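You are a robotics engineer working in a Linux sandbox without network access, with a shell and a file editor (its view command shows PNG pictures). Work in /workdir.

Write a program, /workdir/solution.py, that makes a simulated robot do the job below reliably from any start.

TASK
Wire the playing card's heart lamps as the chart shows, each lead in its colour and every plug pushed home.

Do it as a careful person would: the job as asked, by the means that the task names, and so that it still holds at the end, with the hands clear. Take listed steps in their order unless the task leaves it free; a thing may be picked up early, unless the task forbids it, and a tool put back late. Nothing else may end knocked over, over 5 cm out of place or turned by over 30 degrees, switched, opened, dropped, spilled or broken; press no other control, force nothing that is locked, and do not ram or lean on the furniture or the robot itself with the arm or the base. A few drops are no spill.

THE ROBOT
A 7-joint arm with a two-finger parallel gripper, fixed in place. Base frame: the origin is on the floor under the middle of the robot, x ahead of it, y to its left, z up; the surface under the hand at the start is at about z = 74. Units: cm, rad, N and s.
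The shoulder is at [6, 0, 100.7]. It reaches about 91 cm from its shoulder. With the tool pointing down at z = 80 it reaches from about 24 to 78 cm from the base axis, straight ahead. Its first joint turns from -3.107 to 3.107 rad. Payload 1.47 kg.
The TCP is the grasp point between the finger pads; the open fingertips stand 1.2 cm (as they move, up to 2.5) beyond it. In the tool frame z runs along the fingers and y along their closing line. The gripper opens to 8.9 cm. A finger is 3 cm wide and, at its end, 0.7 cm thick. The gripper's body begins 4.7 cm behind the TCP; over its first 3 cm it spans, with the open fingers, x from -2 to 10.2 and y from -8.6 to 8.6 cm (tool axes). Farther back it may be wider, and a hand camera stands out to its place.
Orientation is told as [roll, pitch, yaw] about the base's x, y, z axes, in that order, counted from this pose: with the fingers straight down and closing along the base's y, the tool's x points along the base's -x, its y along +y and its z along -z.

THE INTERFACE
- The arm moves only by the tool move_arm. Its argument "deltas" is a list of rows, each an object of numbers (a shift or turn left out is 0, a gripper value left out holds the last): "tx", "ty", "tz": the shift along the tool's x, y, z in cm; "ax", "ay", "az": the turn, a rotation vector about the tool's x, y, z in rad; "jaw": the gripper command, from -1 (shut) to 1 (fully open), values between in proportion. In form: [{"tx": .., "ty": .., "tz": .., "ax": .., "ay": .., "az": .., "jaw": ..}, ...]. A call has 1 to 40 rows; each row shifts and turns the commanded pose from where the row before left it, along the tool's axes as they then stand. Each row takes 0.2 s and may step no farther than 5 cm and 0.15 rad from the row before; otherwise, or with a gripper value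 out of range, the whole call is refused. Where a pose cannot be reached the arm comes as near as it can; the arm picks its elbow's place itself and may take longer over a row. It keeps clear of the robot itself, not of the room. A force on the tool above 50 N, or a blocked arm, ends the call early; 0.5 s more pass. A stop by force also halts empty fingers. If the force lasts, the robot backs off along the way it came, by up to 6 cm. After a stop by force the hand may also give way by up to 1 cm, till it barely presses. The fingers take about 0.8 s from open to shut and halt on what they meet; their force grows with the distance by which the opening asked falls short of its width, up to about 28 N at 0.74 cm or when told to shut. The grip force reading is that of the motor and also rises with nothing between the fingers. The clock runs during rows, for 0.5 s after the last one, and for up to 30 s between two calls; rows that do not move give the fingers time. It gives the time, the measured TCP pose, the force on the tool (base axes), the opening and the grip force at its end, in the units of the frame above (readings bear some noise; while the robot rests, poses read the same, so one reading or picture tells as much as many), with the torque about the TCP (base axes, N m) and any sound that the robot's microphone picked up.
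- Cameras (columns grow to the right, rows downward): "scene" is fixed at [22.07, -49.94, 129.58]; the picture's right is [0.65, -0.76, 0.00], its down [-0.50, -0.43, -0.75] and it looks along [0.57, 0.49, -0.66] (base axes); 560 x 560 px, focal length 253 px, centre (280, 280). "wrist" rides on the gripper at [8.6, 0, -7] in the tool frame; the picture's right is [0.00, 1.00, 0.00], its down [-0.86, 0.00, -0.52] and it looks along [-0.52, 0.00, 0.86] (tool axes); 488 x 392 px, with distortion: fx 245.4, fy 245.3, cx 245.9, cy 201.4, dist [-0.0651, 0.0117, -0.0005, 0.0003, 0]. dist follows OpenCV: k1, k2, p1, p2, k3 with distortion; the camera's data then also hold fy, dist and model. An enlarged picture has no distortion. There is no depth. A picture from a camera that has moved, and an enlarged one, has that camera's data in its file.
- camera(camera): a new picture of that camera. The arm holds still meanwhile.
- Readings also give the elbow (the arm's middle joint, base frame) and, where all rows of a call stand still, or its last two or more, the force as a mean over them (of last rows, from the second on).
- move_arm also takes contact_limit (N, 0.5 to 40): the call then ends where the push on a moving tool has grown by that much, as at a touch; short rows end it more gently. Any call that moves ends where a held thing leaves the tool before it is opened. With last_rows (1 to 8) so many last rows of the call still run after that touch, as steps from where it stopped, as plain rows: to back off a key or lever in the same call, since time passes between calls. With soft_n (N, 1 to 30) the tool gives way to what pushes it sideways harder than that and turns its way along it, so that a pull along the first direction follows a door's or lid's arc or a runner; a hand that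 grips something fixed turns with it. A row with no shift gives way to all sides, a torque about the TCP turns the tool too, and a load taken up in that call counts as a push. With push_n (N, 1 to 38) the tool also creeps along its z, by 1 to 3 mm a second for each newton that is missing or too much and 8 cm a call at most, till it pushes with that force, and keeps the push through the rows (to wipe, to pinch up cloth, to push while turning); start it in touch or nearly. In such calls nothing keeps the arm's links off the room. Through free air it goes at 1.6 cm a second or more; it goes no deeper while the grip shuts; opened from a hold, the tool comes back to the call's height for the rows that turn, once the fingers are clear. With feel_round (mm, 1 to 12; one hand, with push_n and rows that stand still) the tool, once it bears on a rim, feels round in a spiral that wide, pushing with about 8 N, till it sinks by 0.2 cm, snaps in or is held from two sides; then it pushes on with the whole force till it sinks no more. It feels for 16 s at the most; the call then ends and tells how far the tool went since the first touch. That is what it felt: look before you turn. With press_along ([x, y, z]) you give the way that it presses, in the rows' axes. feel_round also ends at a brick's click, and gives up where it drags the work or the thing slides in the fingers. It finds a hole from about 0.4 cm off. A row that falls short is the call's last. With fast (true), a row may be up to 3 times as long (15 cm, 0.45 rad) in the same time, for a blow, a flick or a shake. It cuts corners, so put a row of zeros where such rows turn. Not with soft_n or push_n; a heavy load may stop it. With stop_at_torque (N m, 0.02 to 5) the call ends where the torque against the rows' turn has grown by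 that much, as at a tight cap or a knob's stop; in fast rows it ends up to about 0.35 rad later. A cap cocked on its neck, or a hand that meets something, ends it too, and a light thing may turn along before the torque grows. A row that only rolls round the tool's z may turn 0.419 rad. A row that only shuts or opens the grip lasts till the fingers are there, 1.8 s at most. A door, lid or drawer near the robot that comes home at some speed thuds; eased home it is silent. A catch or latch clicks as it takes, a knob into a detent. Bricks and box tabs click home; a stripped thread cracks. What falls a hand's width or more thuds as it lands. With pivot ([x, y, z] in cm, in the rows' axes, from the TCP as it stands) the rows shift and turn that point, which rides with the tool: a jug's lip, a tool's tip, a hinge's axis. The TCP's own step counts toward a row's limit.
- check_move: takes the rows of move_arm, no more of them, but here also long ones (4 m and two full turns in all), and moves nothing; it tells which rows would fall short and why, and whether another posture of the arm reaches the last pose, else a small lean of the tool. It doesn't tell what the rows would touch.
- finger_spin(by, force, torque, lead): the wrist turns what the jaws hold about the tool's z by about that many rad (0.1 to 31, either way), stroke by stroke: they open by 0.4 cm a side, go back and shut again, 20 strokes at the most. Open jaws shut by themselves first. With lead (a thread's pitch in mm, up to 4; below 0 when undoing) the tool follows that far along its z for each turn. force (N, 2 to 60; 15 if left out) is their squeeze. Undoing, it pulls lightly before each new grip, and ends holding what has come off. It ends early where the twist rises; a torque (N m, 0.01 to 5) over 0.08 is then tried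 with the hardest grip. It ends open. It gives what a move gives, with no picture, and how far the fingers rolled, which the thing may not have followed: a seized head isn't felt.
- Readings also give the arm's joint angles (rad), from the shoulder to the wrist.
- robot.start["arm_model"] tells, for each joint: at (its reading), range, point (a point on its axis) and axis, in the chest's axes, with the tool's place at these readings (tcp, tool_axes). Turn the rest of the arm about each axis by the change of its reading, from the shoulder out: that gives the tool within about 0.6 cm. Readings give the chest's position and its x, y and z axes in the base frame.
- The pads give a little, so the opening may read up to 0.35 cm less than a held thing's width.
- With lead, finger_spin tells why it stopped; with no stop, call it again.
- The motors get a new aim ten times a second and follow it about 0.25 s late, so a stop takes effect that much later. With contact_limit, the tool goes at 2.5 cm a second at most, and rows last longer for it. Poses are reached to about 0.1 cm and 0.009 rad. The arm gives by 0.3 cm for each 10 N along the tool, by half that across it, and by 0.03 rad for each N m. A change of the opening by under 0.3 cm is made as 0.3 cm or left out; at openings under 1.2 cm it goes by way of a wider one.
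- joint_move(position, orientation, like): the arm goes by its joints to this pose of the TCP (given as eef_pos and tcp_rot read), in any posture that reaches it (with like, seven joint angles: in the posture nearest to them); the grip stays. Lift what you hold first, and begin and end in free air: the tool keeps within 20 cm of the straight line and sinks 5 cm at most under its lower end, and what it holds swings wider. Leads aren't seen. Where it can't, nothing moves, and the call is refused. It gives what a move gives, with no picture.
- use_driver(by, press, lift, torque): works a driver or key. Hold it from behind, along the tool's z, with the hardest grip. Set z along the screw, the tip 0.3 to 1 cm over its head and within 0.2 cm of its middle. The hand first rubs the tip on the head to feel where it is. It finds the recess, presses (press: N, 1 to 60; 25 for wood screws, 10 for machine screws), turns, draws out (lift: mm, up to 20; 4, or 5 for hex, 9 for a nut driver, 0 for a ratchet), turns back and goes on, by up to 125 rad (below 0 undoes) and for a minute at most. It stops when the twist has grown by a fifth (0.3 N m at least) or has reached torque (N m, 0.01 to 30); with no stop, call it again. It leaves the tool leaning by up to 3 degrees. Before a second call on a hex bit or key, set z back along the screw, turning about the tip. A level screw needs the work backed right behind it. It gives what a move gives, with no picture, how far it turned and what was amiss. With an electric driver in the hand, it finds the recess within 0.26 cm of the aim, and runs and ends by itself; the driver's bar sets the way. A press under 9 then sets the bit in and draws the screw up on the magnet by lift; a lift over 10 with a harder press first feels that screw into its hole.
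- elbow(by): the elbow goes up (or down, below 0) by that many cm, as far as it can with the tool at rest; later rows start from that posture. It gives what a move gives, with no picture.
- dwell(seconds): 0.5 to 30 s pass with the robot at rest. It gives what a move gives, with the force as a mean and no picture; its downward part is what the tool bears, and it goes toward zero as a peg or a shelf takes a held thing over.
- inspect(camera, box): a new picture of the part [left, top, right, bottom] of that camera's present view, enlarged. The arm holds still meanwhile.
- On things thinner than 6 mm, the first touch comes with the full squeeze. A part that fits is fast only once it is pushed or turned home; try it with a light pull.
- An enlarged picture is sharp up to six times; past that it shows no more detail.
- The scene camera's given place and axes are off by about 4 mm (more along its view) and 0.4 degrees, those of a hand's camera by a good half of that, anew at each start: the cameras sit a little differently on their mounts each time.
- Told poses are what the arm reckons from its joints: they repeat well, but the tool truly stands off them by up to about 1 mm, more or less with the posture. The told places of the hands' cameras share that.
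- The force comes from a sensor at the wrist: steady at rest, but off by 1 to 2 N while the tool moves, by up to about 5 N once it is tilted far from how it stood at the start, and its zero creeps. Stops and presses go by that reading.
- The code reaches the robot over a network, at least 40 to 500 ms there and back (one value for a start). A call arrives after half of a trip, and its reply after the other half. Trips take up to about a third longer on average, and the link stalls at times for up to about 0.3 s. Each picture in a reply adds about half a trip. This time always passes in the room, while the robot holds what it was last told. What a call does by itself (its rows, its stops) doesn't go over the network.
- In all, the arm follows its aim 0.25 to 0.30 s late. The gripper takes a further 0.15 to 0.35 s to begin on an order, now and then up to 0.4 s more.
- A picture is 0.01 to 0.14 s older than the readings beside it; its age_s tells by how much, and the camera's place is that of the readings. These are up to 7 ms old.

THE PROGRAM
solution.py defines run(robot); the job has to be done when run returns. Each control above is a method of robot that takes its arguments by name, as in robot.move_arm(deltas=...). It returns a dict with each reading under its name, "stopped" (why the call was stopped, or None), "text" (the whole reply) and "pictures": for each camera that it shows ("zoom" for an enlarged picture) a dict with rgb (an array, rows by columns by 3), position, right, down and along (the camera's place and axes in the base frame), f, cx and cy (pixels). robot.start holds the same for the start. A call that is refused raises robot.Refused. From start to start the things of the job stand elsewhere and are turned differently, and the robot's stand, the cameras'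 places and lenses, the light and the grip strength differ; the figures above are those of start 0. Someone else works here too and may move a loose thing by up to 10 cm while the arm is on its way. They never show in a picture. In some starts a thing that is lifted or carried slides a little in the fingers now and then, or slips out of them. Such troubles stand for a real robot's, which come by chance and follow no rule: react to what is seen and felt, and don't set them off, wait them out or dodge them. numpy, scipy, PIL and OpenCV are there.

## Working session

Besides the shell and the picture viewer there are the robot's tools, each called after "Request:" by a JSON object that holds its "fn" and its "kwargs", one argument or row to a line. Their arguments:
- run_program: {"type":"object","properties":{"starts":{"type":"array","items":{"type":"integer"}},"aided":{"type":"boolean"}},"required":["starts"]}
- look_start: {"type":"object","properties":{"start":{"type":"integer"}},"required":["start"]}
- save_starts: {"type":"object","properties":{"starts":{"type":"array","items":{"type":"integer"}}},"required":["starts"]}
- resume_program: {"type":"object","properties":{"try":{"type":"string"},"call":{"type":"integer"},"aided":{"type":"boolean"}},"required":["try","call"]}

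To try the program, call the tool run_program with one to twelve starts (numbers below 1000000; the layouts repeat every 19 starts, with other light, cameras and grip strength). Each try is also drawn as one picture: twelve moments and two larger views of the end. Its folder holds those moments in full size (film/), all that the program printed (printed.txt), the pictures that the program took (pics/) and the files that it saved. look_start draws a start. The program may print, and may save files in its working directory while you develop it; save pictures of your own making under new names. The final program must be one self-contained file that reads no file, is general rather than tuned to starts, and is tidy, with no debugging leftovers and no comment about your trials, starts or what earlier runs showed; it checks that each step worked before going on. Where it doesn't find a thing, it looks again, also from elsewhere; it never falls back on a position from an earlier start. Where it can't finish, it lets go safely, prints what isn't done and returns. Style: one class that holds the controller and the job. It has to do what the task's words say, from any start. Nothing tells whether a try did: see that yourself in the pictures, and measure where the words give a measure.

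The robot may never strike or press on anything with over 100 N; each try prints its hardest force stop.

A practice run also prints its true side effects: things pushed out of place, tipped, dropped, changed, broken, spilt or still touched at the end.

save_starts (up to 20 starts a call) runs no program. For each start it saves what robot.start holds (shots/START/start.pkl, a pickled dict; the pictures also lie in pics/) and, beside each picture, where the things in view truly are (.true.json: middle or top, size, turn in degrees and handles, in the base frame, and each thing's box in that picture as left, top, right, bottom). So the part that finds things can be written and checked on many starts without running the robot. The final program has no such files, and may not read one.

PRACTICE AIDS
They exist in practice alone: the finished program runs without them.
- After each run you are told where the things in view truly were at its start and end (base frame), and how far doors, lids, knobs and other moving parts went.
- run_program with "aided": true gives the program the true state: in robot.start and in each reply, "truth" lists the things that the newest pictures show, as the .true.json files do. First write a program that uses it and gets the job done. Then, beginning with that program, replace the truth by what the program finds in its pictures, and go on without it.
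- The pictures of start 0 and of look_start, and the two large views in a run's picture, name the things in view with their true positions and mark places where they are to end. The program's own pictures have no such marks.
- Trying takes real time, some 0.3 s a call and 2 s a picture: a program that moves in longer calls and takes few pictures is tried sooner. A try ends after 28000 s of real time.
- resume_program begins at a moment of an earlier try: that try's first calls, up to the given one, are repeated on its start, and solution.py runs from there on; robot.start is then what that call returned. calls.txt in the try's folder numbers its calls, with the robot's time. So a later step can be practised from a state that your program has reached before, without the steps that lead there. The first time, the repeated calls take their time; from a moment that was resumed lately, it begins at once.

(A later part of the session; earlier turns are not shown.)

```bash
cd /workdir && cat src/c_cam.py src/d_leads.py
```

```text
    # ------------------------------------------------------------------ pictures

    def shoot(self, box):
        """An enlarged part of the wrist camera's view; it also renews the tool's pose."""
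        reply = self.robot.inspect(camera='wrist', box=[int(round(edge)) for edge in box])
        picture = reply['pictures']['zoom']
        axes = np.array([picture['right'], picture['down'], picture['along']])
        self.rot = Rotation.from_matrix(axes.T @ self.VIEW).as_matrix()
        self.pos = np.array(picture['position']) - self.rot @ self.EYE
        return Item(rgb=np.asarray(picture['rgb'], np.float32), f=picture['f'],
                    centre=np.array([picture['cx'], picture['cy']]),
                    eye=self.pos + self.rot @ self.eye, axes=self.VIEW @ self.rot.T)

    def shoot_at(self, point, zoom):
        """A picture round a point in the room."""
        seen = self.VIEW @ (self.rot.T @ (point - self.pos) - self.eye)
        half = np.array([244, 196]) / zoom
        middle = np.array([246, 201]) + 245 * seen[:2] / max(seen[2], 1)
        middle = np.clip(middle, half, np.array([488, 392]) - half)
        return self.shoot(np.r_[middle - half, middle + half])

    @staticmethod
    def project(picture, points):
        """Pixel places of points, with pixel centres at whole numbers."""
        seen = (points - picture.eye) @ picture.axes.T
        return picture.f * seen[..., :2] / np.maximum(seen[..., 2:], 1e-3) + picture.centre - 0.5

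    def sample(self, picture, points):
        """The picture's values at a grid of points in the room."""
        pixels = self.project(picture, points).astype(np.float32)
        return cv2.remap(picture.rgb, pixels, None, cv2.INTER_LINEAR)

    def tint(self, rgb, colour):
        """How far the colour's channel leads the other two in a white-balanced picture."""
        channel = self.CHANNEL[colour]
        return rgb[..., channel] - np.maximum(rgb[..., channel - 1], rgb[..., channel - 2])

    def chroma(self, picture, colour):
        """A close picture as 1 where it has the colour and 0 where not."""
        tint = self.tint(cv2.GaussianBlur(picture.rgb, (0, 0), 1.0) / self.white, colour)
        full = np.clip(np.percentile(tint, 99), 0.5 * self.TINT[colour], 1.2 * self.TINT[colour])
        return np.clip(tint / full, 0, 1).astype(np.float32)

    def contrast(self, picture, image, points, outward):
        """How much greater the image is just inside of outline points than just outside."""
        pixels = self.project(picture, np.stack([points - outward, points + outward]))
        inside, outside = ndimage.map_coordinates(image, [pixels[..., 1], pixels[..., 0]],
                                                  order=1, mode='nearest')
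        return inside - outside

    @staticmethod
    def soften(picture, image, width, point):
        """The image blurred by a width in cm, as seen at the distance of a point."""
        pixels = width * picture.f / np.linalg.norm(point - picture.eye)
        return cv2.GaussianBlur(image, (0, 0), pixels)

    @staticmethod
    def grid(*ranges):
        return np.stack(np.meshgrid(*ranges, indexing='ij'), -1).reshape(-1, len(ranges))

    @staticmethod
    def polish(score, start, steps):
        """The best values near start for a score that takes rows of values."""
        simplex = np.vstack([start, start + np.diag(steps)])
        result = optimize.minimize(lambda values: -score(values[None])[0], start,
                                   method='Nelder-Mead',
                                   options=dict(initial_simplex=simplex, xatol=2e-3, fatol=1e-4))
        return result.x, -result.fun

    def overview(self, y):
        """Pictures of the table from one eye, high over the line y."""
        eye = np.array([54.0, y, self.table + 45])
        self.shut_empty()
        pictures = []
        for lean in (0, 0.63):
            rot = self.attitude(np.pi, -lean)
            self.swing(eye - rot @ self.EYE, rot)
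            pictures += [self.shoot((left, 0, left + 280, 225)) for left in (0, 208)]
        return pictures

    def mosaic(self, pictures, height):
        """The pictures laid onto a level plane: its points, its colours and where it is seen."""
        eye = pictures[0].eye
        x, y = np.meshgrid(np.arange(20, 98, self.CELL), eye[1] + np.arange(-44, 44, self.CELL),
                           indexing='ij')
        points = np.stack([x, y, np.full_like(x, self.table + height)], -1)
        rgb, best = np.zeros(points.shape, np.float32), np.zeros(x.shape)
        for picture in pictures:
            pixels = self.project(picture, points)
            inset = np.minimum(pixels, np.array(picture.rgb.shape[1::-1]) - 1 - pixels).min(-1)
            better = inset > best
            rgb[better], best[better] = self.sample(picture, points)[better], inset[better]
        return points, rgb, best > 0

    # ------------------------------------------------------------------ card

    def silhouettes(self, card, eye, corner, shape):
        """The modules as the eye would see them, on a mosaic at the height of their tops."""
        image = np.zeros(shape, np.float32)
        for face, middle, width in self.MODULES:
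            x, y, z = np.meshgrid([face, face + self.MODULE_DEPTH],
                                  [middle - width / 2, middle + width / 2],
                                  [self.CARD_TOP, self.MODULE_TOP])
            box = self.from_card(x, y, z, card).reshape(-1, 3)
            flat = self.on_level(eye, box, self.table + self.MODULE_TOP)
            cells = (flat - corner)[:, 1::-1] / self.CELL
            cv2.fillConvexPoly(image, cv2.convexHull(np.int32(cells * 16)), 1, shift=4)
        return image

    def match_card(self, pictures):
        """The card's pose by its dark modules, and how well they match."""
        points, rgb, seen = self.mosaic(pictures, self.MODULE_TOP)
        self.white = np.median(rgb[seen], 0)
        dark = np.clip(2.2 - 3 * (rgb / self.white).min(-1), 0, 1) * seen
        dark = cv2.morphologyEx(dark.astype(np.float32), cv2.MORPH_CLOSE, np.ones((5, 5)))
        card, score = np.array([pictures[0].eye[0], pictures[0].eye[1], 0.0]), 0
        for turns in (np.arange(-0.4, 0.41, 0.04), np.arange(-0.03, 0.031, 0.005)):
            corner, trials = np.r_[card[:2] - [8, 25], 0], []
            for yaw in card[2] + turns:
                model = self.silhouettes(np.r_[card[:2], yaw], pictures[0].eye, corner, (370, 500))
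                _, match, _, cell = cv2.minMaxLoc(cv2.matchTemplate(dark, model,
                                                                    cv2.TM_CCOEFF_NORMED))
                trials.append((match, *(points[cell[1], cell[0], :2] + [8, 25]), yaw))
            score, *card = max(trials)
            card = np.array(card)
        return card, score

    def find_card(self):
        for y in (0, 20, -20, 0):
            pictures = self.overview(y)
            card, score = self.match_card(pictures)
            if score > 0.7:
                self.card = card
                self.draw_map(pictures)
                return
        raise self.Failed('the card was not found')

    def fit_fingers(self, picture, opening):
        """The shift of the camera that lays the fingertips onto their outline, and the fit."""
        half = opening / 2
        marks = [((1.55, side * (half + y), 2.4), (0, 0, 1)) for side in (-1, 1)
                 for y in (0.3, 0.37, 0.45, 0.53, 0.6)]
        marks += [((1.55, side * (half + 0.745), z), (0, side, 0)) for side in (-1, 1)
                  for z in (1.4, 1.6, 1.8, 2.0, 2.2)]
        points = self.pos + np.array([point for point, _ in marks]) @ self.rot.T
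        outward = np.array([way for _, way in marks]) @ self.rot.T
        grey = picture.rgb.max(-1)
        dark = np.clip(1.6 - 2 * grey / np.percentile(grey, 70), 0, 1)

        def score(shifts, gap=0.05, image=self.soften(picture, dark, 0.04, points[0])):
            moved = points - (shifts @ self.rot.T)[:, None]
            return self.contrast(picture, image, moved, gap * outward).mean(-1)

        shifts = self.grid(*[np.arange(-0.8, 0.81, 0.08)] * 3)
        return self.polish(score, shifts[score(shifts, 0.08).argmax()], [0.05] * 3)

    def calibrate(self):
        """Over bare table: find the camera's true place by the fingers, then feel the table."""
        spots = self.grid(np.arange(36, 42), np.arange(-15, 16), [self.table])
        spots = spots[np.argsort(-np.minimum(self.on_map(self.room(), spots), 12)
                                 + 0.01 * abs(spots[:, 1] - self.card[1]))]
        rot = self.attitude(np.pi)
        for height in (11, 8, 14):
            self.swing(spots[0] + self.UP * (self.FINGER + height), rot)
            self.grip(4.0)
            openings = [self.note(self.robot.dwell(seconds=0.5))['opening'] for _ in range(4)]
            shift, fit = self.fit_fingers(self.shoot((146, 190, 346, 350)), np.mean(openings))
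            if fit > 0.4:
                self.eye = self.eye + shift
                break
        self.grip(2.2)
        self.approach(spots[0] + self.UP * (self.FINGER + 1.5), rot)
        if not self.touch(-self.UP, 4):
            raise self.Failed('the table was not felt')
        self.table = self.pos[2] - self.FINGER

    # ------------------------------------------------------------------ leads

    def draw_map(self, pictures):
        """A map of how much of each cell is covered by a lead of each colour.

        The chart behind the card is left out, and so are patches wider than plugs.
        """
        points, rgb, seen = self.mosaic(pictures, 0.4)
        rgb, eye = rgb / self.white.astype(np.float32), pictures[0].eye
        coarse = cv2.resize(rgb.min(-1), None, fx=0.2, fy=0.2, interpolation=cv2.INTER_AREA)
        light = ndimage.gaussian_filter(ndimage.grey_closing(coarse, 21), 2)
        light = np.maximum(cv2.resize(light, seen.shape[::-1]), 0.35)
        (x, y), (eye_x, eye_y) = self.to_card(points), self.to_card(eye)
        front = self.CARD_X[1] + 3.5
        passing = eye_y + (y - eye_y) * (front - eye_x) / (np.maximum(x, front) - eye_x)
        seen &= (x < front) | (np.minimum(abs(y), abs(passing)) > self.CARD_Y + 1.2)
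        lamps = self.off_modules(points + 0.1 * (eye - points)) < 0.5
        disc, cover = cv2.getStructuringElement(cv2.MORPH_ELLIPSE, (25, 25)), {}
        for colour in self.CHANNEL:
            tint = cv2.GaussianBlur(self.tint(rgb, colour) / light, (0, 0), 0.7)
            tint = np.clip(tint / self.TINT[colour], 0, 1)
            narrow, wide = (cv2.morphologyEx(tint, cv2.MORPH_TOPHAT, shape)
                            for shape in (disc, np.ones((35, 35))))
            cover[colour] = np.where(lamps, narrow, wide) * seen
        self.map = Item(corner=points[0, 0], eye=eye, cover=cover)

    def on_map(self, image, points):
        cells = (points[..., :2] - self.map.corner[:2]) / self.CELL
        return ndimage.map_coordinates(image, np.moveaxis(cells, -1, 0), order=1)

    def plug_kernel(self, yaw):
        """Weights that score a plug's body, its boot and the free room beside and before it."""
        x, y = np.mgrid[-35:36, -35:36] * self.CELL
        along = x * np.cos(yaw) + y * np.sin(yaw)
        side = abs(y * np.cos(yaw) - x * np.sin(yaw))
        parts = ((0.7, (abs(along) < 1.3) & (side < 0.5) & (side > 0.25)),
                 (0.1, (abs(along) < 1.3) & (side < 0.25)),
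                 (0.2, (abs(along + 2.3) < 0.8) & (side < 0.2)),
                 (-0.5, (abs(along) < 1.4) & (abs(side - 1.0) < 0.2)),
                 (-0.2, (abs(along + 2.5) < 0.5) & (abs(side - 0.7) < 0.2)),
                 (-0.5, (abs(along - 2.3) < 0.5) & (side < 0.5)))
        return sum(weight * part / part.sum() for weight, part in parts).astype(np.float32)

    def find_plugs(self, colour):
        """The loose plugs of a colour on the map."""
        cover = self.map.cover[colour]
        thick = ndimage.uniform_filter(cover, 9)
        kernels = [(yaw, self.plug_kernel(yaw)) for yaw in np.arange(-np.pi, np.pi, np.pi / 30)]
        padded, trials = np.pad(cover, 45), []
        while thick.max() > 0.62 and len(trials) < 60:
            row, column = np.unravel_index(thick.argmax(), thick.shape)
            thick[max(row - 10, 0):row + 11, max(column - 10, 0):column + 11] = 0
            patch, best = padded[row:row + 91, column:column + 91], (-1,)
            for yaw, kernel in kernels:
                _, score, _, cell = cv2.minMaxLoc(cv2.matchTemplate(patch, kernel, cv2.TM_CCORR))
                best = max(best, (score, row + cell[1] - 10, column + cell[0] - 10, yaw))
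            trials.append(best)
        plugs = []
        taken = [self.seated_end(name) for name in self.seated]
        for score, row, column, yaw in sorted(trials, reverse=True):
            pos = self.map.corner + [row * self.CELL, column * self.CELL, 0]
            if score > 0.5 and not any(self.overlaps(pos, other) for other in taken + plugs):
                plugs.append(Item(colour=colour, pos=pos, yaw=yaw, score=score, socket=None))
        return plugs

    def overlaps(self, pos, plug):
        along, across = (self.heading(plug.yaw + np.array([0, np.pi / 2])) @ (pos - plug.pos))
        return -3.2 < along < 2.4 and abs(across) < 0.95

    def seated_end(self, name):
        pos = self.socket(name) - self.heading(self.card[2]) * self.BODY / 2
        return Item(colour=self.seated[name], yaw=self.card[2], score=1.0, socket=name,
                    pos=self.on_level(self.map.eye, pos, self.map.corner[2]))

    def trace(self, start, ends):
        """Follow the cable from a plug; gives the cheapest course to each end that it meets,
        and the first stretch of it that is plain to see.

        Courses are scored by how well they keep on the colour, how little they bend and
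        how near their length comes to a lead's.
        """
        step, turns = 0.5, np.array([0, .05, -.05, .12, -.12, .22, -.22, .34, -.34, .5, -.5])
        ridge = ndimage.gaussian_filter(self.map.cover[start.colour], 1.0)
        tail = self.BODY / 2 + self.BOOT
        place = (start.pos - tail * self.heading(start.yaw))[None, :2] + np.outer(
            [-0.2, 0, 0.2], self.heading(start.yaw + np.pi / 2)[:2])
        yaw, cost, bend = np.full(3, start.yaw + np.pi), np.zeros(3), np.zeros(3)
        layers, found, sure = [(place, None)], {}, 1
        for count in range(1, int((self.CABLE + 5) / step)):
            parent = np.repeat(np.arange(len(yaw)), len(turns))
            turn = np.tile(turns, len(yaw))
            yaw = yaw[parent] + turn
            place = place[parent] + step * np.c_[np.cos(yaw), np.sin(yaw)]
            miss = 1 - np.minimum(self.on_map(ridge, place) / 0.7, 1)
            cost = cost[parent] + 1.5 * miss ** 2 + 3 * turn ** 2 + 4 * (turn - bend[parent]) ** 2
            order = np.argsort(cost)
            key = np.c_[place / 0.15, self.wrap(yaw) / 0.12].round() @ [1e7, 1e3, 1]
            keep = order[np.sort(np.unique(key[order], return_index=True)[1])[:700]]
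            place, yaw, cost, bend = place[keep], yaw[keep], cost[keep], turn[keep]
            layers.append((place, parent[keep]))
            sure = count if cost[0] < 8 and count * step < 25 else sure
            short = self.CABLE - count * step
            for index, end in enumerate(ends):
                slack = 3.0 if (start.socket or end.socket) and short > 0 else 1.0
                gap = np.linalg.norm(place - (end.pos - tail * self.heading(end.yaw))[:2], axis=1)
                total = (cost + 4 * gap ** 2 + 6 * self.wrap(yaw - end.yaw) ** 2
                         + min(0.5 * (short / slack) ** 2, 10 + abs(short)))
                if end is not start and total.min() < found.get(index, (60,))[0]:
                    found[index] = (total.min(), count, total.argmin())

        def course(count, node):
            nodes = []
            for places, parents in layers[count::-1]:
                nodes.append(places[node])
                node = None if parents is None else parents[node]
            return np.array(nodes[::-1])

        met = {index: (total, course(count, node)) for index, (total, count, node) in found.items()}
        return met, course(sure, 0)

    def pairings(self, indices, costs):
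        """Every way to pair ends, with its cost; the diagonal holds the cost of staying single."""
        if not indices:
            return [(0.0, [])]
        first, rest = indices[0], indices[1:]
        ways = [(cost + costs[first, first], pairs) for cost, pairs in self.pairings(rest, costs)]
        for other in rest:
            if costs[first, other] < costs[first, first] + costs[other, other]:
                ways += [(cost + costs[first, other], pairs + [(first, other)])
                         for cost, pairs in self.pairings([i for i in rest if i != other], costs)]
        return ways

    def find_leads(self, colour, anchor=None):
        """The ends of a colour on the map, each with its mate and its cable's course.

        anchor names the socket that holds a lead by one end. An end's margin is low
        where another pairing explains the map nearly as well.
        """
        ends = self.find_plugs(colour)[:9] + ([self.seated_end(anchor)] if anchor else [])
        costs, courses = np.full((len(ends), len(ends)), np.inf), {}
        for first, end in enumerate(ends):
            costs[first, first] = np.interp(end.score, [0.5, 0.8], [0, 22])
            found, end.course = self.trace(end, ends)
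            end.mate, end.margin = None, 0.0
            for other, (cost, course) in found.items():
                if cost < costs[first, other]:
                    costs[first, other] = costs[other, first] = cost
                    courses[first, other], courses[other, first] = course, course[::-1]
        ways = sorted(self.pairings(list(range(len(ends))), costs))
        for pair in ways[0][1]:
            margin = next(cost for cost, pairs in ways if pair not in pairs) - ways[0][0]
            for first, other in (pair, pair[::-1]):
                ends[first].mate, ends[first].course = ends[other], courses[first, other]
                ends[first].margin = margin
        return [end for end in ends if end.mate or end.score > 0.75]

    def room(self, own=None):
        """A map of the distance to the nearest lead, leaving out the lead of the end own."""
        taken = np.uint8(np.max(list(self.map.cover.values()), 0) > 0.45)
        if own:
            mine = np.zeros_like(taken)
            strokes = [(own.course, 1.0)] + [
                (end.pos[:2] + np.outer([-2.0, 1.2], self.heading(end.yaw)[:2]), 1.8)
                for end in (own, own.mate) if end]
            for line, width in strokes:
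                cells = np.int32((line - self.map.corner[:2])[:, ::-1] / self.CELL + 0.5)
                cv2.polylines(mine, [cells], False, 1, int(width / self.CELL))
            others = [cover for colour, cover in self.map.cover.items() if colour != own.colour]
            taken[(mine > 0) & (np.max(others, 0) < 0.45)] = 0
        taken = cv2.morphologyEx(taken, cv2.MORPH_OPEN, np.ones((2, 2), np.uint8))
        return cv2.distanceTransform(1 - taken, cv2.DIST_L2, 5) * self.CELL
```

```bash
cd /workdir && cat src/e_pick.py
```

```text
    # ------------------------------------------------------------------ picking up

    def body_fit(self, picture, image, centre, axis, gap):
        """How well plug bodies at rows of places fit the picture: by sides and by front."""
        view = self.unit(centre - picture.eye)
        side = self.unit(np.cross(axis, view))
        up = np.cross(axis, side)
        up *= -np.sign((up * view).sum(-1, keepdims=True) * (axis * view).sum(-1, keepdims=True))
        ahead = self.unit(axis - view * (axis * view).sum(-1, keepdims=True))
        centre, axis, side, up, ahead = (v[:, None] for v in (centre, axis, side, up, ahead))
        along, sign = self.grid(np.linspace(-1.25, 1.25, 9), [-1, 1]).T[:, :, None]
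        flanks = centre + along * axis + sign * side * self.RADIUS
        angle = np.linspace(-1, 1, 9)[:, None]
        rim = (centre + axis * self.BODY / 2
               + 0.97 * self.RADIUS * (np.sin(angle) * side + np.cos(angle) * up))
        outward = self.unit(np.cos(angle) * ahead + 0.5 * np.sin(angle) * side)
        return (self.contrast(picture, image, flanks, gap * sign * side).mean(-1),
                self.contrast(picture, image, rim, gap * outward).mean(-1))

    def plug_score(self, pictures, plug, gap):
        """A score for rows of (x, y, z, yaw, rise) by the plug's outline in the pictures."""
        images = [self.soften(picture, self.chroma(picture, plug.colour), 0.6 * gap, plug.pos)
                  for picture in pictures]

        def score(poses):
            axis = self.heading(poses[:, 3], poses[:, 4])
            fits = [self.body_fit(picture, image, poses[:, :3], axis, gap)
                    for picture, image in zip(pictures, images)]
            return np.mean([0.6 * sides + 0.4 * front for sides, front in fits], 0)
        return score

    def fit_plug(self, pictures, plug):
        """The plug's pose in the room from two close pictures, and how well it fits."""
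        slack = np.arange(-1.2, 1.21, 0.2)
        trials = self.grid(slack, slack, [0.6, 1.2, 2, 3, 4.2], [-0.15, 0, 0.15], [0])
        centres = self.on_level(self.map.eye, plug.pos, self.table + trials[:, 2])
        poses = np.c_[centres[:, :2] + trials[:, :2], centres[:, 2], plug.yaw + trials[:, 3],
                      trials[:, 4]]
        coarse, fine = (self.plug_score(pictures, plug, gap) for gap in (0.25, 0.09))
        pose = poses[(coarse(poses) - 0.03 * np.hypot(trials[:, 0], trials[:, 1])).argmax()]
        pose, _ = self.polish(coarse, pose, [0.1, 0.1, 0.3, 0.05, 0.15])
        return self.polish(fine, pose, [0.05, 0.05, 0.1, 0.02, 0.05])

    def grasp_pose(self, centre, yaw, roll=0.0):
        """The tool's pose for a plug there, with the fingertips level with its underside."""
        rot = self.attitude(yaw, 0.0, roll)
        return centre - rot @ [-self.AHEAD, 0, self.FINGER - self.RADIUS], rot

    def locate(self, plug, near):
        """Look at a plug from two places above it; tells whether it lies flat."""
        pos, rot = self.grasp_pose(plug.pos, plug.yaw)
        inward = -np.sign(rot[:, 1] @ (pos - self.shoulder)) * rot[:, 1]
        views = [(pos + 11 * self.UP + aside * inward, rot, winding)
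                 for winding in (near, 0.0) for aside in (8, -8)]
        self.grip(2.2)
        self.swing(*next((view for view in views if self.posture(*view) is not None), views[0]))
        pictures = [self.shoot_at(plug.pos, 3.2)]
        self.swing(pos + 8 * self.UP, rot, near)
        pictures.append(self.shoot_at(plug.pos, 3.2))
        pose, fit = self.fit_plug(pictures, plug)
        if fit < 0.45:
            raise self.Failed('the plug is not where it was')
        plug.pos, plug.yaw, plug.rise = pose[:3], pose[3], pose[4]
        lying = self.table + self.RADIUS + self.CARD_TOP * (self.off_card(plug.pos) < 0)
        flat = plug.pos[2] < lying + 0.9
        if flat:
            plug.pos, plug.rise = self.on_level(pictures[1].eye, plug.pos, lying), 0.0
        return flat

    def check_below(self, plug):
        """Look once more at the plug, from just over it, and follow a small shift."""
        score = self.plug_score([self.shoot_at(plug.pos, 3.5)], plug, 0.09)
        slack = np.arange(-0.5, 0.51, 0.05)

        def flat(shifts):
            return score(np.r_[plug.pos, plug.yaw, plug.rise] + np.pad(shifts, ((0, 0), (0, 3))))

        shifts = self.grid(slack, slack)
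        shift, fit = self.polish(flat, shifts[flat(shifts).argmax()], [0.03, 0.03])
        if fit < 0.3:
            raise self.Failed('the plug is not where it was')
        plug.pos = plug.pos + np.r_[shift, 0]

    def straddle(self, plug, near):
        """Set the open fingers down on both sides of a plug, with its pin ahead of them.

        Tells whether it lies flat and how far short of its underside the fingertips stopped.
        """
        self.tried.append(plug.pos)
        flat = self.locate(plug, near)
        pos, rot = self.grasp_pose(plug.pos, plug.yaw)
        self.approach(pos + 1.7 * self.UP, rot)
        self.check_below(plug)
        pos, rot = self.grasp_pose(plug.pos, plug.yaw)
        self.approach(pos + 1.4 * self.UP, rot)
        self.touch(-self.UP, 1.8, 1.4)
        return flat, self.pos[2] - pos[2]

    def shove(self, plug, near):
        """Draw a plug away from the card's edge, where no finger gets down beside it."""
        self.straddle(plug, near)
        x, y = self.to_card(plug.pos)
        inner = self.from_card(np.clip(x, self.CARD_X[0] + 1.5, self.CARD_X[1] - 1.5),
                               np.clip(y, 1.5 - self.CARD_Y, self.CARD_Y - 1.5))
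        away = self.unit((plug.pos - inner) * [1, 1, 0])
        self.grip(0)
        self.move(self.aimed + 3.5 * away + 0.2 * self.UP, step=0.5, limit=5)
        self.let_go()

    def pick(self, plug, near):
        """Take a plug by its body; tells whether the grip is square enough for plugging in."""
        flat, short = self.straddle(plug, near)
        if short > 0.45:
            raise self.Failed('the fingers landed on something')
        self.grip(0)
        if not 0.95 < self.opening < 1.35:
            raise self.Failed('the fingers did not close on a plug')
        self.held = Item(colour=plug.colour, centre=self.rot.T @ (plug.pos - self.pos) * [1, 0, 1],
                         rise=None, tip=None, roll=0.0, end=plug)
        self.held.centre = self.find_rim(self.shoot_held())
        self.lift(6.5)
        self.check_hold()
        self.tried.pop()
        return flat and abs(short) < 0.17

    def shoot_held(self):
        return self.shoot_at(self.pos + self.rot @ (self.held.centre - [2.6, 0, 0]), 5)

    def find_rim(self, picture):
        """The held plug's middle in the tool's axes, by its front rim, if it lies level and at
        the depth at which it was taken."""
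        held = self.held
        image = self.soften(picture, self.chroma(picture, held.colour), 0.03, self.pos)

        def score(shifts):
            centres = self.pos + (held.centre + np.pad(shifts, ((0, 0), (0, 1)))) @ self.rot.T
            axes = np.tile(-self.rot[:, 0], (len(shifts), 1))
            sides, front = self.body_fit(picture, image, centres, axes, 0.05)
            return 0.2 * sides + front

        shifts = self.grid(np.arange(-1.2, 1.21, 0.04), np.arange(-0.24, 0.25, 0.04))
        shift, fit = self.polish(score, shifts[score(shifts).argmax()], [0.02, 0.02])
        if fit < 0.3:
            raise self.Failed('the plug is not seen in the fingers')
        return held.centre + np.r_[shift, 0]

    def check_hold(self):
        """Make sure that the plug still sits well in the fingers, and measure how it sits."""
        held = self.held
        if self.opening < 0.9:
            self.held = None
            raise self.Failed('the plug slipped out')
        picture = self.shoot_held()
        centre = self.find_rim(picture)
        moved, held.centre = abs(centre - held.centre).max(), centre
        if held.tip is None or moved > 0.04:
            self.find_pin(picture)
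        if moved > 0.4 or centre[0] > -0.2 or abs(held.rise) > 0.2:
            raise self.Failed('the plug sits askew in the fingers')
        return picture

    # ------------------------------------------------------------------ carrying

    def wound(self, pos, rot, start=None):
        """The last joint's angle, elbow upright, after a carry to a pose by the short turn."""
        at, axes, near = start or (self.pos, self.rot, self.joints[6])
        return (self.wrist_angle(at, axes, near) + self.bearing(pos) - self.bearing(at)
                - self.wrap(self.yaw_of(rot) - self.yaw_of(axes)))

    def carry(self, pos, rot):
        """Carry the plug through the air, stopping if its cable pulls."""
        for _ in range(3):
            start = self.pos
            if self.move(pos, rot, step=2.0, limit=5):
                self.ease_wrist()
                if np.linalg.norm(self.pos - pos) > 1 or np.trace(self.rot.T @ rot) < 2.99:
                    raise self.Failed('the carry fell short')
                return
            if self.opening < 0.9 or np.linalg.norm(self.pos - start) < 1.5:
                break
        raise self.Failed('the carry was stopped')

    def in_bounds(self, points):
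        """How far points lie inside the part of the table that leads may be laid on."""
        x, y = self.to_card(points)
        return np.min([points[..., 0] - 25, self.radius(points) - 26, 54 - abs(y)], 0)

    def in_lanes(self, points):
        """How far points lie inside the strip before the sockets that has to stay free."""
        x, y = self.to_card(points)
        return np.minimum(x + 13, self.CARD_Y - abs(y))

    def set_down(self, name, anchor):
        """Lay the held plug on bare table, turned so that it is easy to bring to a socket."""
        spots = self.grid(np.arange(28, 70), np.arange(-55, 56), [self.table + self.RADIUS])
        room = np.minimum(self.on_map(self.room(self.held.end), spots), self.off_card(spots) - 1.5)
        cost = (0.1 * np.linalg.norm(spots - self.socket(name), axis=1) - 2 * np.minimum(room, 4.5)
                + np.maximum(self.in_lanes(spots), 0) + np.maximum(self.radius(spots) - 60, 0)
                + np.maximum(3 - self.in_bounds(spots), 0) * 3)
        if anchor:
            cost += np.maximum(np.linalg.norm(spots - self.socket(anchor), axis=1) - 30, 0) * 2
        spots, side = spots[np.argsort(cost)[:12]], -np.sign(self.bearing(self.socket(name)))
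        choices = [(spot, self.bearing(spot) + side * turn)
                   for turn in (0.3, 0.1, -0.3) for spot in spots]
        for spot, yaw in choices + [(spot, self.yaw_of(self.rot)) for spot in spots]:
            pos, rot = self.grasp_pose(spot, yaw)
            if self.feasible(pos, rot, self.wound(pos, rot), 6.5):
                self.lift(6.5)
                self.carry(pos + 6.5 * self.UP, rot)
                break
        self.let_go()

    def let_go(self):
        """Lower what the fingers hold till it rests, open them and rise.

        Over a module the fingers stay clear of its lamp or button.
        """
        drop = self.pos[2] - self.FINGER - self.table
        if drop > 2.5 and self.off_modules(self.pos) < 2.2:
            self.move(self.aimed - max(drop - 5.5, 0) * self.UP, step=0.4, limit=4)
        elif drop < 1 or self.move(self.aimed - (drop - 0.8) * self.UP, step=0.4, limit=4):
            self.touch(-self.UP, 1.2, 0.0)
        self.grip(2.2)
        self.held = None
        self.lift(11)

    # ------------------------------------------------------------------ dragging

    def footprint(self, centre, yaw, width):
        """Points along the outer faces of fingers set down there, open by width."""
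        spine = centre + np.outer(np.linspace(-1.5, 1.5, 7), self.heading(yaw))
        half = (width / 2 + 0.7) * self.heading(yaw + np.pi / 2)
        return np.stack([spine + half, spine - half])

    def finger_room(self, room, centre, yaw, width):
        """The room from fingers set down there to leads, modules and the card's side brackets."""
        outline = self.footprint(centre, yaw, width)
        x, y = self.to_card(outline)
        bracket = np.maximum(abs(x - 20) - 1, abs(y) - self.CARD_Y - 2.2)
        return min(self.on_map(room, outline.mean(0)).min() - width / 2 - 0.7,
                   bracket.min() - 0.4, self.off_modules(outline).min() - 0.7)

    def edge_room(self, centre, yaw, width):
        """The room from fingers set down there to the card's edge, unless they are on the card."""
        if self.off_card(centre) < -0.5:
            return np.inf
        return self.off_card(self.footprint(centre, yaw, width)).min() - 0.4

    def at_edge(self, plug):
        return self.edge_room(plug.pos - self.AHEAD * self.heading(plug.yaw), plug.yaw, 2.2) < 0

    def plug_room(self, plug, room):
        """Like finger_room, for the grip on a plug; its own lead counts where it comes back."""
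        centre = plug.pos - self.AHEAD * self.heading(plug.yaw)
        own = np.linalg.norm(plug.course[10:] - centre[:2], axis=1).min(initial=9) - 2.3
        mate = np.linalg.norm(plug.mate.pos - centre) - 2.5 if plug.mate else 9
        reach = self.REACH - self.radius(centre)
        return min(self.finger_room(room, centre, plug.yaw, 2.0), own, mate, reach)

    def failures_near(self, point):
        return sum(np.linalg.norm(point[:2] - place[:2]) < 1.5 for place in self.tried)

    def cable_pose(self, point, yaw, lean):
        """The tool's pose for a cable there, with the fingertips' lowest part on the table."""
        rot = self.attitude(yaw, -lean)
        corner = -1.5 if lean else 0.0
        return np.r_[point[:2], self.table] - rot @ [corner, 0, self.FINGER], rot

    def cable_grips(self, plug, room):
        """Places on a plug's cable that the fingers can take, each with its cost."""
        course, grips = plug.course, []
        cover = ndimage.maximum_filter(self.map.cover[plug.colour], 3)
        for index in range(5, len(course) - 5, 2):
            point = np.r_[course[index], self.table]
            chord = course[index + 3] - course[index - 3]
            chord *= -np.sign(chord @ (point - self.shoulder)[:2])
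            yaw = np.arctan2(chord[1], chord[0])
            ways = self.heading([yaw, yaw + np.pi / 2])[:, :2]
            along, across = abs(ways @ (course - point[:2]).T)
            own = np.maximum(along - 1.5, abs(across - 1.33) - 0.38).min() - 0.35
            edge = self.edge_room(point, yaw, 1.8)
            free = min(self.finger_room(room, point, yaw, 1.8), own, edge)
            hopeless = edge < -0.5 or self.on_map(cover, point[None])[0] < 0.4
            cost = (12 * max(0.4 - free, 0) + 6 * self.failures_near(point)
                    + 3 * (self.off_card(point) < 0) + 40 * hopeless)
            for lean in np.arange(0, 0.8, 0.15):
                pos, rot = self.cable_pose(point, yaw, lean)
                if self.radius(point) < self.REACH + 24 * lean and self.feasible(pos, rot, 0, 9):
                    grips.append(Item(point=point, yaw=yaw, lean=lean, length=index / 2,
                                      cost=cost + 8 * lean))
                    break
        return grips

    @staticmethod
    def towed(place, grip, shifts):
        """Where a thing at place ends when it is towed on a rod from grip by rows of shifts."""
        rod = place[:2] - grip[:2]
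        length, way = np.linalg.norm(rod), np.arctan2(-shifts[:, 1], -shifts[:, 0])
        angle = np.arctan2(rod[1], rod[0]) - way
        decay = np.exp(-np.linalg.norm(shifts, axis=1) / length)
        angle = way + 2 * np.arctan(np.tan(angle / 2) * decay)
        return grip + shifts + length * np.c_[np.cos(angle), np.sin(angle), 0 * angle]

    def plan_drag(self, plug, socket, hoist):
        """Where to take a plug's cable and how to shift it so that the plug comes to lie free.

        The other plug of a loose lead is towed along, unless the two have to be parted.
        """
        room, mate, plans = self.room(plug), plug.mate, []
        ways = self.grid(np.arange(-np.pi, np.pi, 0.15), np.arange(6, 40, 2))
        shifts = self.heading(ways[:, 0]) * ways[:, 1:]
        loose = mate and not mate.socket
        part = loose and (hoist or np.linalg.norm(mate.pos - plug.pos) < 3
                          and self.radius(mate.pos) < self.REACH - 3)
        ends = [plug, mate] if loose and not part else [plug]
        free, left = self.room() if part else room, self.heading(plug.yaw + np.pi / 2)
        for grip in self.cable_grips(plug, room):
            goal, rest = grip.point + shifts, self.CABLE - grip.length
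            cost = (grip.cost + 0.06 * ways[:, 1] + 3 * np.maximum(-self.in_bounds(goal), 0)
                    + np.maximum(self.in_lanes(goal), 0) + np.maximum(self.radius(goal) - 62, 0))
            if part:
                crossing = shifts @ left * np.sign((mate.pos - plug.pos) @ left)
                cost += 0.5 * grip.length + 0.7 * np.maximum(crossing, 0)
            elif loose:
                cost += 0.1 * abs(grip.length - rest)
            elif mate:
                taut = np.linalg.norm(goal - self.socket(mate.socket), axis=1) - rest
                cost += 3 * np.maximum(taut, 0) + 0.15 * grip.length
            if hoist:
                places = [plug.pos + shifts]
                cost += np.maximum(1 - self.off_card(goal), 0)
            else:
                places = [self.towed(end.pos, grip.point, shifts) for end in ends]
                pull = np.mean([self.unit(grip.point - end.pos) for end in ends], 0)
                cost += (2 if part else 5) * (1 - shifts @ pull / ways[:, 1])
                for share in (0.25, 0.5, 0.75, 1):
                    cost += np.maximum(1 - self.off_card(grip.point + share * shifts), 0) / 2
            cost += np.mean([self.lying_cost(place, goal, free, socket) for place in places], 0)
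            plans.append((cost.min(), grip, shifts[cost.argmin()]))
        if not plans:
            raise self.Failed('the lead is out of reach')
        return min(plans, key=lambda plan: plan[0])[1:]

    def lying_cost(self, places, grips, room, socket):
        """How unfit rows of places are for a plug whose cable runs there from grips."""
        free = np.minimum(self.on_map(room, places), self.off_card(places) - 1)
        legs = np.array([self.on_map(room, grips + share * (places - grips))
                         for share in (0, 0.25, 0.5, 0.75)])
        return (2.5 * np.maximum(4 - free, 0) + 1.5 * np.maximum(self.radius(places) - 64, 0)
                + np.maximum(self.in_lanes(places), 0) + 0.4 * np.maximum(2 - legs, 0).sum(0)
                + 3 * np.maximum(1 - self.in_bounds(places), 0)
                + 0.04 * np.linalg.norm(places - self.socket(socket), axis=1))

    def find_cable(self, picture, grip, colour):
        """The cable's place and heading near a planned grip, from a close picture."""
        image = self.soften(picture, self.chroma(picture, colour), 0.08, grip.point)
        trials = self.grid(np.arange(-1.2, 1.21, 0.05), np.arange(-0.3, 0.31, 0.05))
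        centres = (grip.point + 0.2 * self.UP + trials[:, :1] * self.heading(grip.yaw + np.pi / 2))
        yaws = grip.yaw + trials[:, 1]
        spine = centres[:, None] + np.linspace(-1, 1, 9)[:, None] * self.heading(yaws)[:, None]
        across = 0.3 * self.heading(yaws + np.pi / 2)[:, None]
        fit = np.mean([self.contrast(picture, image, spine + way, way).mean(-1)
                       for way in (across, -across)], 0)
        best = (fit - 0.1 * abs(trials[:, 0])).argmax()
        if fit[best] < 0.5:
            raise self.Failed('the cable is not where it was')
        grip.point, grip.yaw = centres[best] - 0.2 * self.UP, yaws[best]

    def take_cable(self, grip, colour):
        """Close the fingers on a cable, looking twice on the way down."""
        self.tried.append(grip.point)
        self.grip(1.9)
        pos, rot = self.cable_pose(grip.point, grip.yaw, grip.lean)
        self.swing(pos + 9 * self.UP, rot)
        for height in (1.5, 1.1):
            self.find_cable(self.shoot_at(grip.point, 3), grip, colour)
            pos, rot = self.cable_pose(grip.point, grip.yaw, grip.lean)
            self.approach(pos + height * self.UP, rot)
        self.touch(-self.UP, 1.6, 1.1)
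        self.grip(0)
        if not 0.1 < self.opening < 0.6:
            raise self.Failed('the fingers did not close on a cable')

    def drag(self, plug, socket, hoist):
        """Tow a lead by its cable till its plug lies free and within reach.

        A hoisted plug leaves the table on the way, so that other leads slide off it.
        """
        grip, shift = self.plan_drag(plug, socket, hoist)
        self.take_cable(grip, plug.colour)
        if hoist:
            over = min(grip.length + 8, 22) * self.UP
            trail = 0.8 * (plug.pos - grip.point) * [1, 1, 0]
            path = [over, over + shift + trail, 1.6 * self.UP + shift]
        else:
            passed = grip.point + np.outer(np.linspace(0, 1, 12), shift)
            over = (5.5 if self.off_modules(passed).min() < 2.5 else 1.6) * self.UP
            path = [over, over + shift]
        start = self.aimed
        if not all(self.move(start + point, step=1.5, limit=5) for point in path):
            self.move(self.pos + 0.3 * (start - self.pos) * [1, 1, 0])      # slacken the cable
        elif self.opening > 0.1:
            self.tried.pop()
        self.let_go()
```

```bash
cd /workdir && cat src/f_insert.py src/g_job.py
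```

```text
    # ------------------------------------------------------------------ plugging in

    def find_pin(self, picture):
        """Measure how the held plug rises and where the round end of its pin is."""
        held = self.held
        grey = self.soften(picture, np.log(picture.rgb.mean(-1) + 10), 0.012, self.pos)
        radius, length = self.PIN_RADIUS[held.colour], self.PIN[held.colour]
        top = held.centre + [-self.BODY / 2, 0, -self.RADIUS]
        angle = np.r_[[-1] * 4, np.linspace(-1, 1, 15), [1] * 4][:, None] * np.pi / 2
        back = np.r_[0.4:0:-0.1, [0] * 15, 0.1:0.45:0.1][:, None] * (length - 0.6)

        def axes(values):
            return np.c_[-np.cos(values[:, 0]), values[:, 1], -np.sin(values[:, 0])]

        def balls(values):
            down = np.c_[-np.sin(values[:, 0]), 0 * values[:, 1], np.cos(values[:, 0])]
            return top + self.RADIUS * down + (length - radius) * axes(values)

        def score(values):
            ball, side = self.pos + balls(values) @ self.rot.T, self.rot[:, 1]
            ahead = self.unit(np.cross(ball - picture.eye, side))
            ahead *= -np.sign(ahead @ self.rot[:, 0])[:, None]
            outward = np.cos(angle) * ahead[:, None] + np.sin(angle) * side
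            outline = ball[:, None] + radius * outward - back * (axes(values) @ self.rot.T)[:, None]
            steps = self.contrast(picture, grey, outline, 0.025 * outward)
            return np.tanh(np.maximum(-steps, 0.6 * steps) / 0.25).mean(-1)

        trials = self.grid(np.arange(-0.35, 0.351, 0.01), np.arange(-0.08, 0.081, 0.01))
        values, fit = self.polish(score, trials[score(trials).argmax()], [0.01, 0.01])
        if fit < 0.62:
            values = np.array([held.rise or 0.0, 0])
        held.rise = values[0]
        held.tip = (balls(values[None]) + radius * axes(values[None]))[0]

    def find_ring(self, picture, guess, colour):
        """The middle of a socket's ring on the upright plane through guess; None if not seen."""
        cell, left = 0.02, self.heading(self.card[2] + np.pi / 2)
        up, across = np.mgrid[-60:61, -55:56] * cell
        points = guess + up[..., None] * self.UP + across[..., None] * left
        grey = self.sample(picture, points).min(-1)
        grey = np.minimum(grey, 2.5 * np.median(grey[30:90, 35:76]) + 10)
        span = np.hypot(*np.mgrid[-23:24, -23:24]) * cell
        model = np.exp(-((span - self.RING[colour]) / 0.045) ** 2).astype(np.float32)
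        mask = np.float32(abs(span - self.RING[colour]) < 0.13)
        match = cv2.matchTemplate(grey, model, cv2.TM_CCOEFF_NORMED, mask=mask)
        _, fit, _, (column, row) = cv2.minMaxLoc(np.nan_to_num(match, posinf=0))
        return points[row + 23, column + 23] if fit > 0.4 else None

    def tip(self):
        return self.pos + self.rot @ self.held.tip

    def aim(self, tip):
        """Bring the pin's tip to a place, the plug along the sockets and its nose a shade low."""
        rot = self.attitude(self.card[2], -self.held.rise - 0.01, self.held.roll)
        self.approach(tip - rot @ self.held.tip, rot)

    def depth(self, ring):
        """How far the pin's tip is past the face of the socket at ring."""
        return (self.tip() - ring) @ self.heading(self.card[2])

    def sight_ring(self, guess, gap):
        """Find the ring from gap cm before it, shifting a little where it is not seen."""
        forward, left = self.heading(self.card[2]), self.heading(self.card[2] + np.pi / 2)
        for back, aside in ((0, 0), (0.5, 0), (0.3, 0.4), (0.3, -0.4)):
            self.aim(guess - (gap + back) * forward + aside * left)
            ring = self.find_ring(self.shoot_held(), guess, self.held.colour)
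            if ring is not None:
                return ring
        raise self.Failed('the socket is not seen')

    def press(self, force, turns=(0.0,) * 8, **options):
        """Push the plug along the socket, while pitching it about its pin by rows of turns.

        The push rises a little, because the arm sags under it.
        """
        forward, way = self.heading(self.card[2], np.array([0, self.SAG]))
        if any(turns):
            options['pivot'] = (self.held.tip + [0.4, 0, 0]).tolist()
        self.note(self.robot.move_arm(deltas=[{'ay': turn} for turn in turns], push_n=force,
                                      press_along=(self.rot.T @ way).tolist(), **options))
        self.aimed = self.pos + max(-forward @ self.reply['force'], 0) / self.STIFFNESS * way
        if self.opening < 0.9:
            raise self.Failed('the plug slipped out')

    def release(self):
        """Ease the push on a seated plug without ever pulling, open the fingers and rise."""
        self.move(self.pos + 5 / self.STIFFNESS * self.heading(self.card[2]))
        self.held = None
        self.grip(2.2)
        self.shut_empty()

    def push_home(self, ring, groping):
        """Push the pin into the socket at ring; tells whether it snapped home at its full depth."""
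        forward, length = self.heading(self.card[2]), self.PIN[self.held.colour]
        rock = np.array([0.02] * 4 + [-0.04] * 2)
        self.snapped = False
        self.aim(ring - 0.3 * forward + 0.05 * self.UP)
        self.move(self.aimed + 0.9 * forward, step=0.1, limit=6)
        if groping and self.depth(ring) < 0.3:
            self.press(20, (0.0,) * 3, feel_round=3)
        self.press(18)
        for force, turns in ((19, rock), (19, -rock), (25, 0 * rock)):
            if not self.snapped and 0.3 < self.depth(ring) < length + 0.3:
                self.press(force, turns.tolist())
        if self.snapped:
            self.press(18, (0.0,) * 3)
        return self.snapped and self.depth(ring) > length - 0.3

    def find_socket(self, name):
        """Come down before a socket, feel its face and find the middle of its ring."""
        forward, held, ring = self.heading(self.card[2]), self.held, self.socket(name)
        self.aim(ring - 2.3 * forward)
        seen = self.find_ring(self.check_hold(), ring, held.colour)
        ring = self.sight_ring(ring, 1.5) if seen is None else seen
        self.aim(ring - 0.7 * forward + 0.7 * self.UP)
        if not self.touch(forward, 1.5):
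            raise self.Failed('the socket was not felt')
        return self.sight_ring(ring + self.depth(ring) * (forward - 0.8 * self.UP), 1.1)

    def insert(self, name):
        """Plug the held plug into a socket, let go and see that it has stayed there."""
        for attempt in range(4):
            ring = self.find_socket(name)
            if self.push_home(ring, attempt > 0):
                self.seated[name], self.felt[name] = self.held.colour, ring
                self.release()
                self.home[name] = next(self.sight_plug(name), None)
                if self.home[name] is None:
                    del self.seated[name]
                    raise self.Failed('the plug did not stay in')
                return
            self.move(self.pos - (self.depth(ring) + 0.6) * self.heading(self.card[2]), step=0.15)
        raise self.Failed('the plug did not go in')

    def sight_plug(self, name):
        """Yields the middle of the plug in a socket from each of three views that shows it."""
        ways = self.heading(self.card[2] + np.array([0, np.pi / 2]))
        plug = Item(colour=self.seated[name], pos=self.felt[name] - ways[0] * self.BODY / 2)
        shifts = self.grid(np.arange(-1.3, 0.7, 0.05), np.arange(-0.3, 0.31, 0.05), [0])
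        rot = self.attitude(np.pi, -0.5)
        for aside in (0, 6, -6):
            self.swing(plug.pos + 23 * self.UP + [-2, aside] @ ways - rot @ self.EYE, rot)
            fits = self.plug_score([self.shoot_at(plug.pos, 4)], plug, 0.07)

            def score(rows):
                return fits(np.c_[plug.pos + rows[:, :2] @ ways, self.card[2] + rows[:, 2],
                                  np.zeros(len(rows))])

            shift, fit = self.polish(score, shifts[score(shifts).argmax()], [0.03, 0.03, 0.01])
            if fit > 0.25:
                yield plug.pos + shift[:2] @ ways

    def stand_out(self, name):
        """How far the plug in a socket is seen to stand out from home; None if none is there."""
        gaps = []
        for seen in self.sight_plug(name):
            gaps.append((self.home[name] - seen) @ self.heading(self.card[2]))
            if gaps[-1] < 0.06:
                return 0.0
        return min(gaps, default=None)

    def reseat(self, name, gap):
        """Take hold of a plug that stands out of its socket and push it home again."""
        pos, rot = self.grasp_pose(self.home[name] - gap * self.heading(self.card[2]), self.card[2])
        self.grip(2.2)
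        self.swing(pos + 9 * self.UP, rot)
        self.approach(pos, rot)
        self.grip(0)
        self.press(22)
        self.release()

    def check_plug(self, name):
        """Look at a seated plug and push it home if it stands out; tells whether it is home.

        A plug that is gone, or hangs half out of its socket, is struck off the seated ones.
        """
        self.shut_empty()
        gap = self.stand_out(name)
        for _ in range(2):
            if gap:
                print(f'{name}: the plug stands out by {gap:.2f} cm; pushing it home')
                try:
                    self.reseat(name, gap)
                except self.Failed as failure:
                    print(f'{name}: {failure}')
                    self.grip(2.2)
                    self.shut_empty()
                gap = self.stand_out(name)
        if gap is None or gap > 0.4:
            print(f'{name}: the plug has come out')
            del self.seated[name]
        return gap == 0

    # ------------------------------------------------------------------ the job

    def entry(self, name, start=None):
        """How to come before a socket with a plug: the tool's pose, its roll and its winding.

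        The hand rolls about the plug where the wrist alone would not turn far enough.
        """
        centre = self.socket(name) - 5.1 * self.heading(self.card[2])
        wound = self.wound(*self.grasp_pose(centre, self.card[2]), start)
        roll = np.sign(wound) * np.clip((abs(wound) - 3.25) / 1.5, 0, 0.24)
        return *self.grasp_pose(centre, self.card[2], roll), roll, wound

    def route(self, plug, name):
        """How to wind the wrist for taking a plug, and whether it then gets to the socket."""
        pos, rot = self.grasp_pose(plug.pos, plug.yaw)
        natural = self.wrist_angle(pos, rot)
        routes = []
        for near in (natural, natural - 2 * np.pi * np.sign(natural)):
            goal, level, _, wound = self.entry(name, (pos, rot, near))
            if (self.feasible(pos, rot, near, 8) and self.feasible(goal, level, wound, 5.2)
                    and self.feasible(goal + 3.7 * self.heading(self.card[2]), level, wound, 0)):
                routes.append((max(abs(near) + 0.1, abs(wound)), near))
        return (min(routes)[1], True) if routes else (natural, False)

    def trouble(self, plug, name):
        """How hard it is to bring a loose lead to a socket by this one of its plugs."""
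        room = self.room(plug)
        cost = (3 * (self.plug_room(plug, room) < 0) + self.at_edge(plug)
                + self.failures_near(plug.pos) + 8 * (self.on_map(room, plug.course) < 0.6).mean())
        if not plug.mate:
            return cost + 20
        aside = self.socket(name)[1] - (plug.pos[1] + plug.mate.pos[1]) / 2
        headings = np.unwrap(np.arctan2(*np.diff(plug.course, axis=0).T[::-1]))
        crossing = (headings[-1] - headings[0]) * aside < 0
        return cost + 2 * (self.plug_room(plug.mate, room) < 0) + 0.05 * abs(aside) + 0.8 * crossing

    def choose(self, colour, name, anchor, guess):
        """The plug on the map to take next, or None; with guess, one that is less plain to see."""
        ends = self.find_leads(colour, anchor)
        loose = [end for end in ends if not end.socket]
        if not anchor:
            return min((end for end in loose if end.mate or guess),
                       key=lambda end: self.trouble(end, name), default=None)
        seated = ends[-1]
        single = [end for end in loose if not end.mate
                  and np.linalg.norm(end.pos - seated.pos) < self.CABLE + 8]
        if not seated.mate and len(single) == 1:
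            seated.mate, single[0].mate, single[0].margin = single[0], seated, 5.0
        return seated.mate or (self.hidden_end(seated) if guess else None)

    def hidden_end(self, seated):
        """A stand-in for an unseen plug: where its cable would end if it ran straight on."""
        course = seated.course
        way = self.unit(course[-1] - course[-2])
        course = np.vstack([course, course[-1] + np.outer(np.arange(1, 81 - len(course)) / 2, way)])
        return Item(colour=seated.colour, pos=np.r_[course[-1], self.table], score=0.0, margin=0.0,
                    yaw=np.arctan2(way[1], way[0]), socket=None, mate=seated, course=course[::-1])

    def search(self, colour, name, anchor, side):
        """Look for the plug to take next: from over the line y = side, then from elsewhere."""
        middle = self.card[1]
        inward = np.sign(middle - side)
        for count, y in enumerate((side, middle + 30 * inward, middle, side + 8 * inward, -side)):
            self.draw_map(self.overview(np.clip(y, -36, 36)))
            plug = self.choose(colour, name, anchor, count >= 3)
            if plug:
                return plug
        raise self.Failed(f'no {colour} plug was found')

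    def deliver(self, name, anchor):
        """Carry the held plug to just over the way into a socket.

        A lead that trails from the card's other side is led round the front of the modules.
        """
        pos, rot, self.held.roll, _ = self.entry(name)
        pos[2], mate, y = self.pos[2], self.held.end.mate, self.SOCKETS[name][1]
        trails = not anchor and mate and np.linalg.norm(mate.pos - pos) > self.CABLE - 4
        if trails and self.to_card(mate.pos)[1] * y < 0:
            self.carry(self.from_card(-16, 0.6 * y, pos[2] - self.table), self.rot)
        self.carry(pos, rot)

    def connect(self, colour, name, anchor, side):
        """Put a plug into a socket: the free end of the lead in anchor, or else a new lead's.

        A plug that is hemmed in or out of reach is towed free first. One that is gripped askew,
        or may belong to another lead, is laid down in the open and looked at again. Gives the
        line y from over which to look for the lead's other end.
        """
        self.tried, drags, regrips = [], 0, 0
        for _ in range(18):
            try:
                plug = self.search(colour, name, anchor, side)
                side = (2 * plug.pos[1] + plug.mate.pos[1]) / 3 if anchor else plug.pos[1]
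                room, reach = self.room(plug), self.REACH - self.radius(plug.pos)
                free = (min(self.plug_room(plug, room), 0.4)
                        - 0.5 * max(self.failures_near(plug.pos) - 1, 0))
                if not anchor and plug.mate and drags < 2:
                    free = min(free, self.plug_room(plug.mate, room))
                if free < -0.1 * drags or reach < -1 or not plug.score:
                    drags += 1
                    self.drag(plug, name, hoist=drags > 2 and reach > 3 and not anchor)
                    continue
                near, direct = self.route(plug, name)
                if self.at_edge(plug):
                    self.shove(plug, near)
                    continue
                square = self.pick(plug, near) and free > -0.3 or regrips > 1
                sure = not anchor or colour != 'green' or plug.margin > 8 - 2 * regrips
                if not (direct and square and sure):
                    regrips += 1
                    self.set_down(name, anchor)
                    continue
                self.deliver(name, anchor)
                self.insert(name)
                other = plug.mate.pos[1] if plug.mate else side
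                return np.clip(other, self.socket(name)[1] - 22, self.socket(name)[1] + 22)
            except (self.Failed, self.robot.Refused) as failure:
                print(f'{name}: {failure}; trying again')
                self.recover(name, anchor)
                if anchor and not self.check_plug(anchor) and anchor not in self.seated:
                    raise self.Failed(f'the {colour} lead came loose') from None
        raise self.Failed(f'the {colour} lead did not go into {name}')

    def recover(self, name, anchor):
        """Lay down whatever the fingers hold and rise clear."""
        if self.off_modules(self.pos) < 5 and self.pos[2] < self.table + 6 and self.held:
            self.move(self.pos + 2.3 * self.rot[:, 0], step=0.3, limit=20)
        if self.held and self.opening > 0.9:
            try:
                self.set_down(name, anchor)
            except self.Failed:
                self.let_go()
        self.held = None
        self.grip(2.2)
        self.lift(11)

    def wire(self, colour, first, second):
        """Put a lead into two sockets, or finish one that is in one of them already."""
        side = self.card[1] + (30 if self.SOCKETS[first][1] + self.SOCKETS[second][1] >= 0 else -30)
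        for _ in range(2):
            if second in self.seated:
                first, second = second, first
            try:
                if first not in self.seated:
                    side = self.connect(colour, first, None, side)
                if second not in self.seated:
                    self.connect(colour, second, first, side)
                    print(f'{colour} lead: {first} to {second}')
                return
            except self.Failed as failure:
                print(failure)

    def run(self):
        """Do the whole job; says what is left undone."""
        home = []
        try:
            self.find_card()
            self.calibrate()
            self.find_card()
            for _ in range(3):
                for link in self.CHART:
                    self.wire(*link)
                home = [name for name in self.SOCKETS
                        if name in self.seated and self.check_plug(name)]
                if len(home) == len(self.SOCKETS):
                    break
            self.overview(self.card[1])
        except (self.Failed, self.robot.Refused) as failure:
            print(f'stopped: {failure}')
            if self.held:
                self.let_go()
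            self.grip(2.2)
            self.lift(11)
        for colour, first, second in self.CHART:
            if first not in home or second not in home:
                print(f'not done: the {colour} lead from {first} to {second}')


def run(robot):
    CardWirer(robot).run()
```

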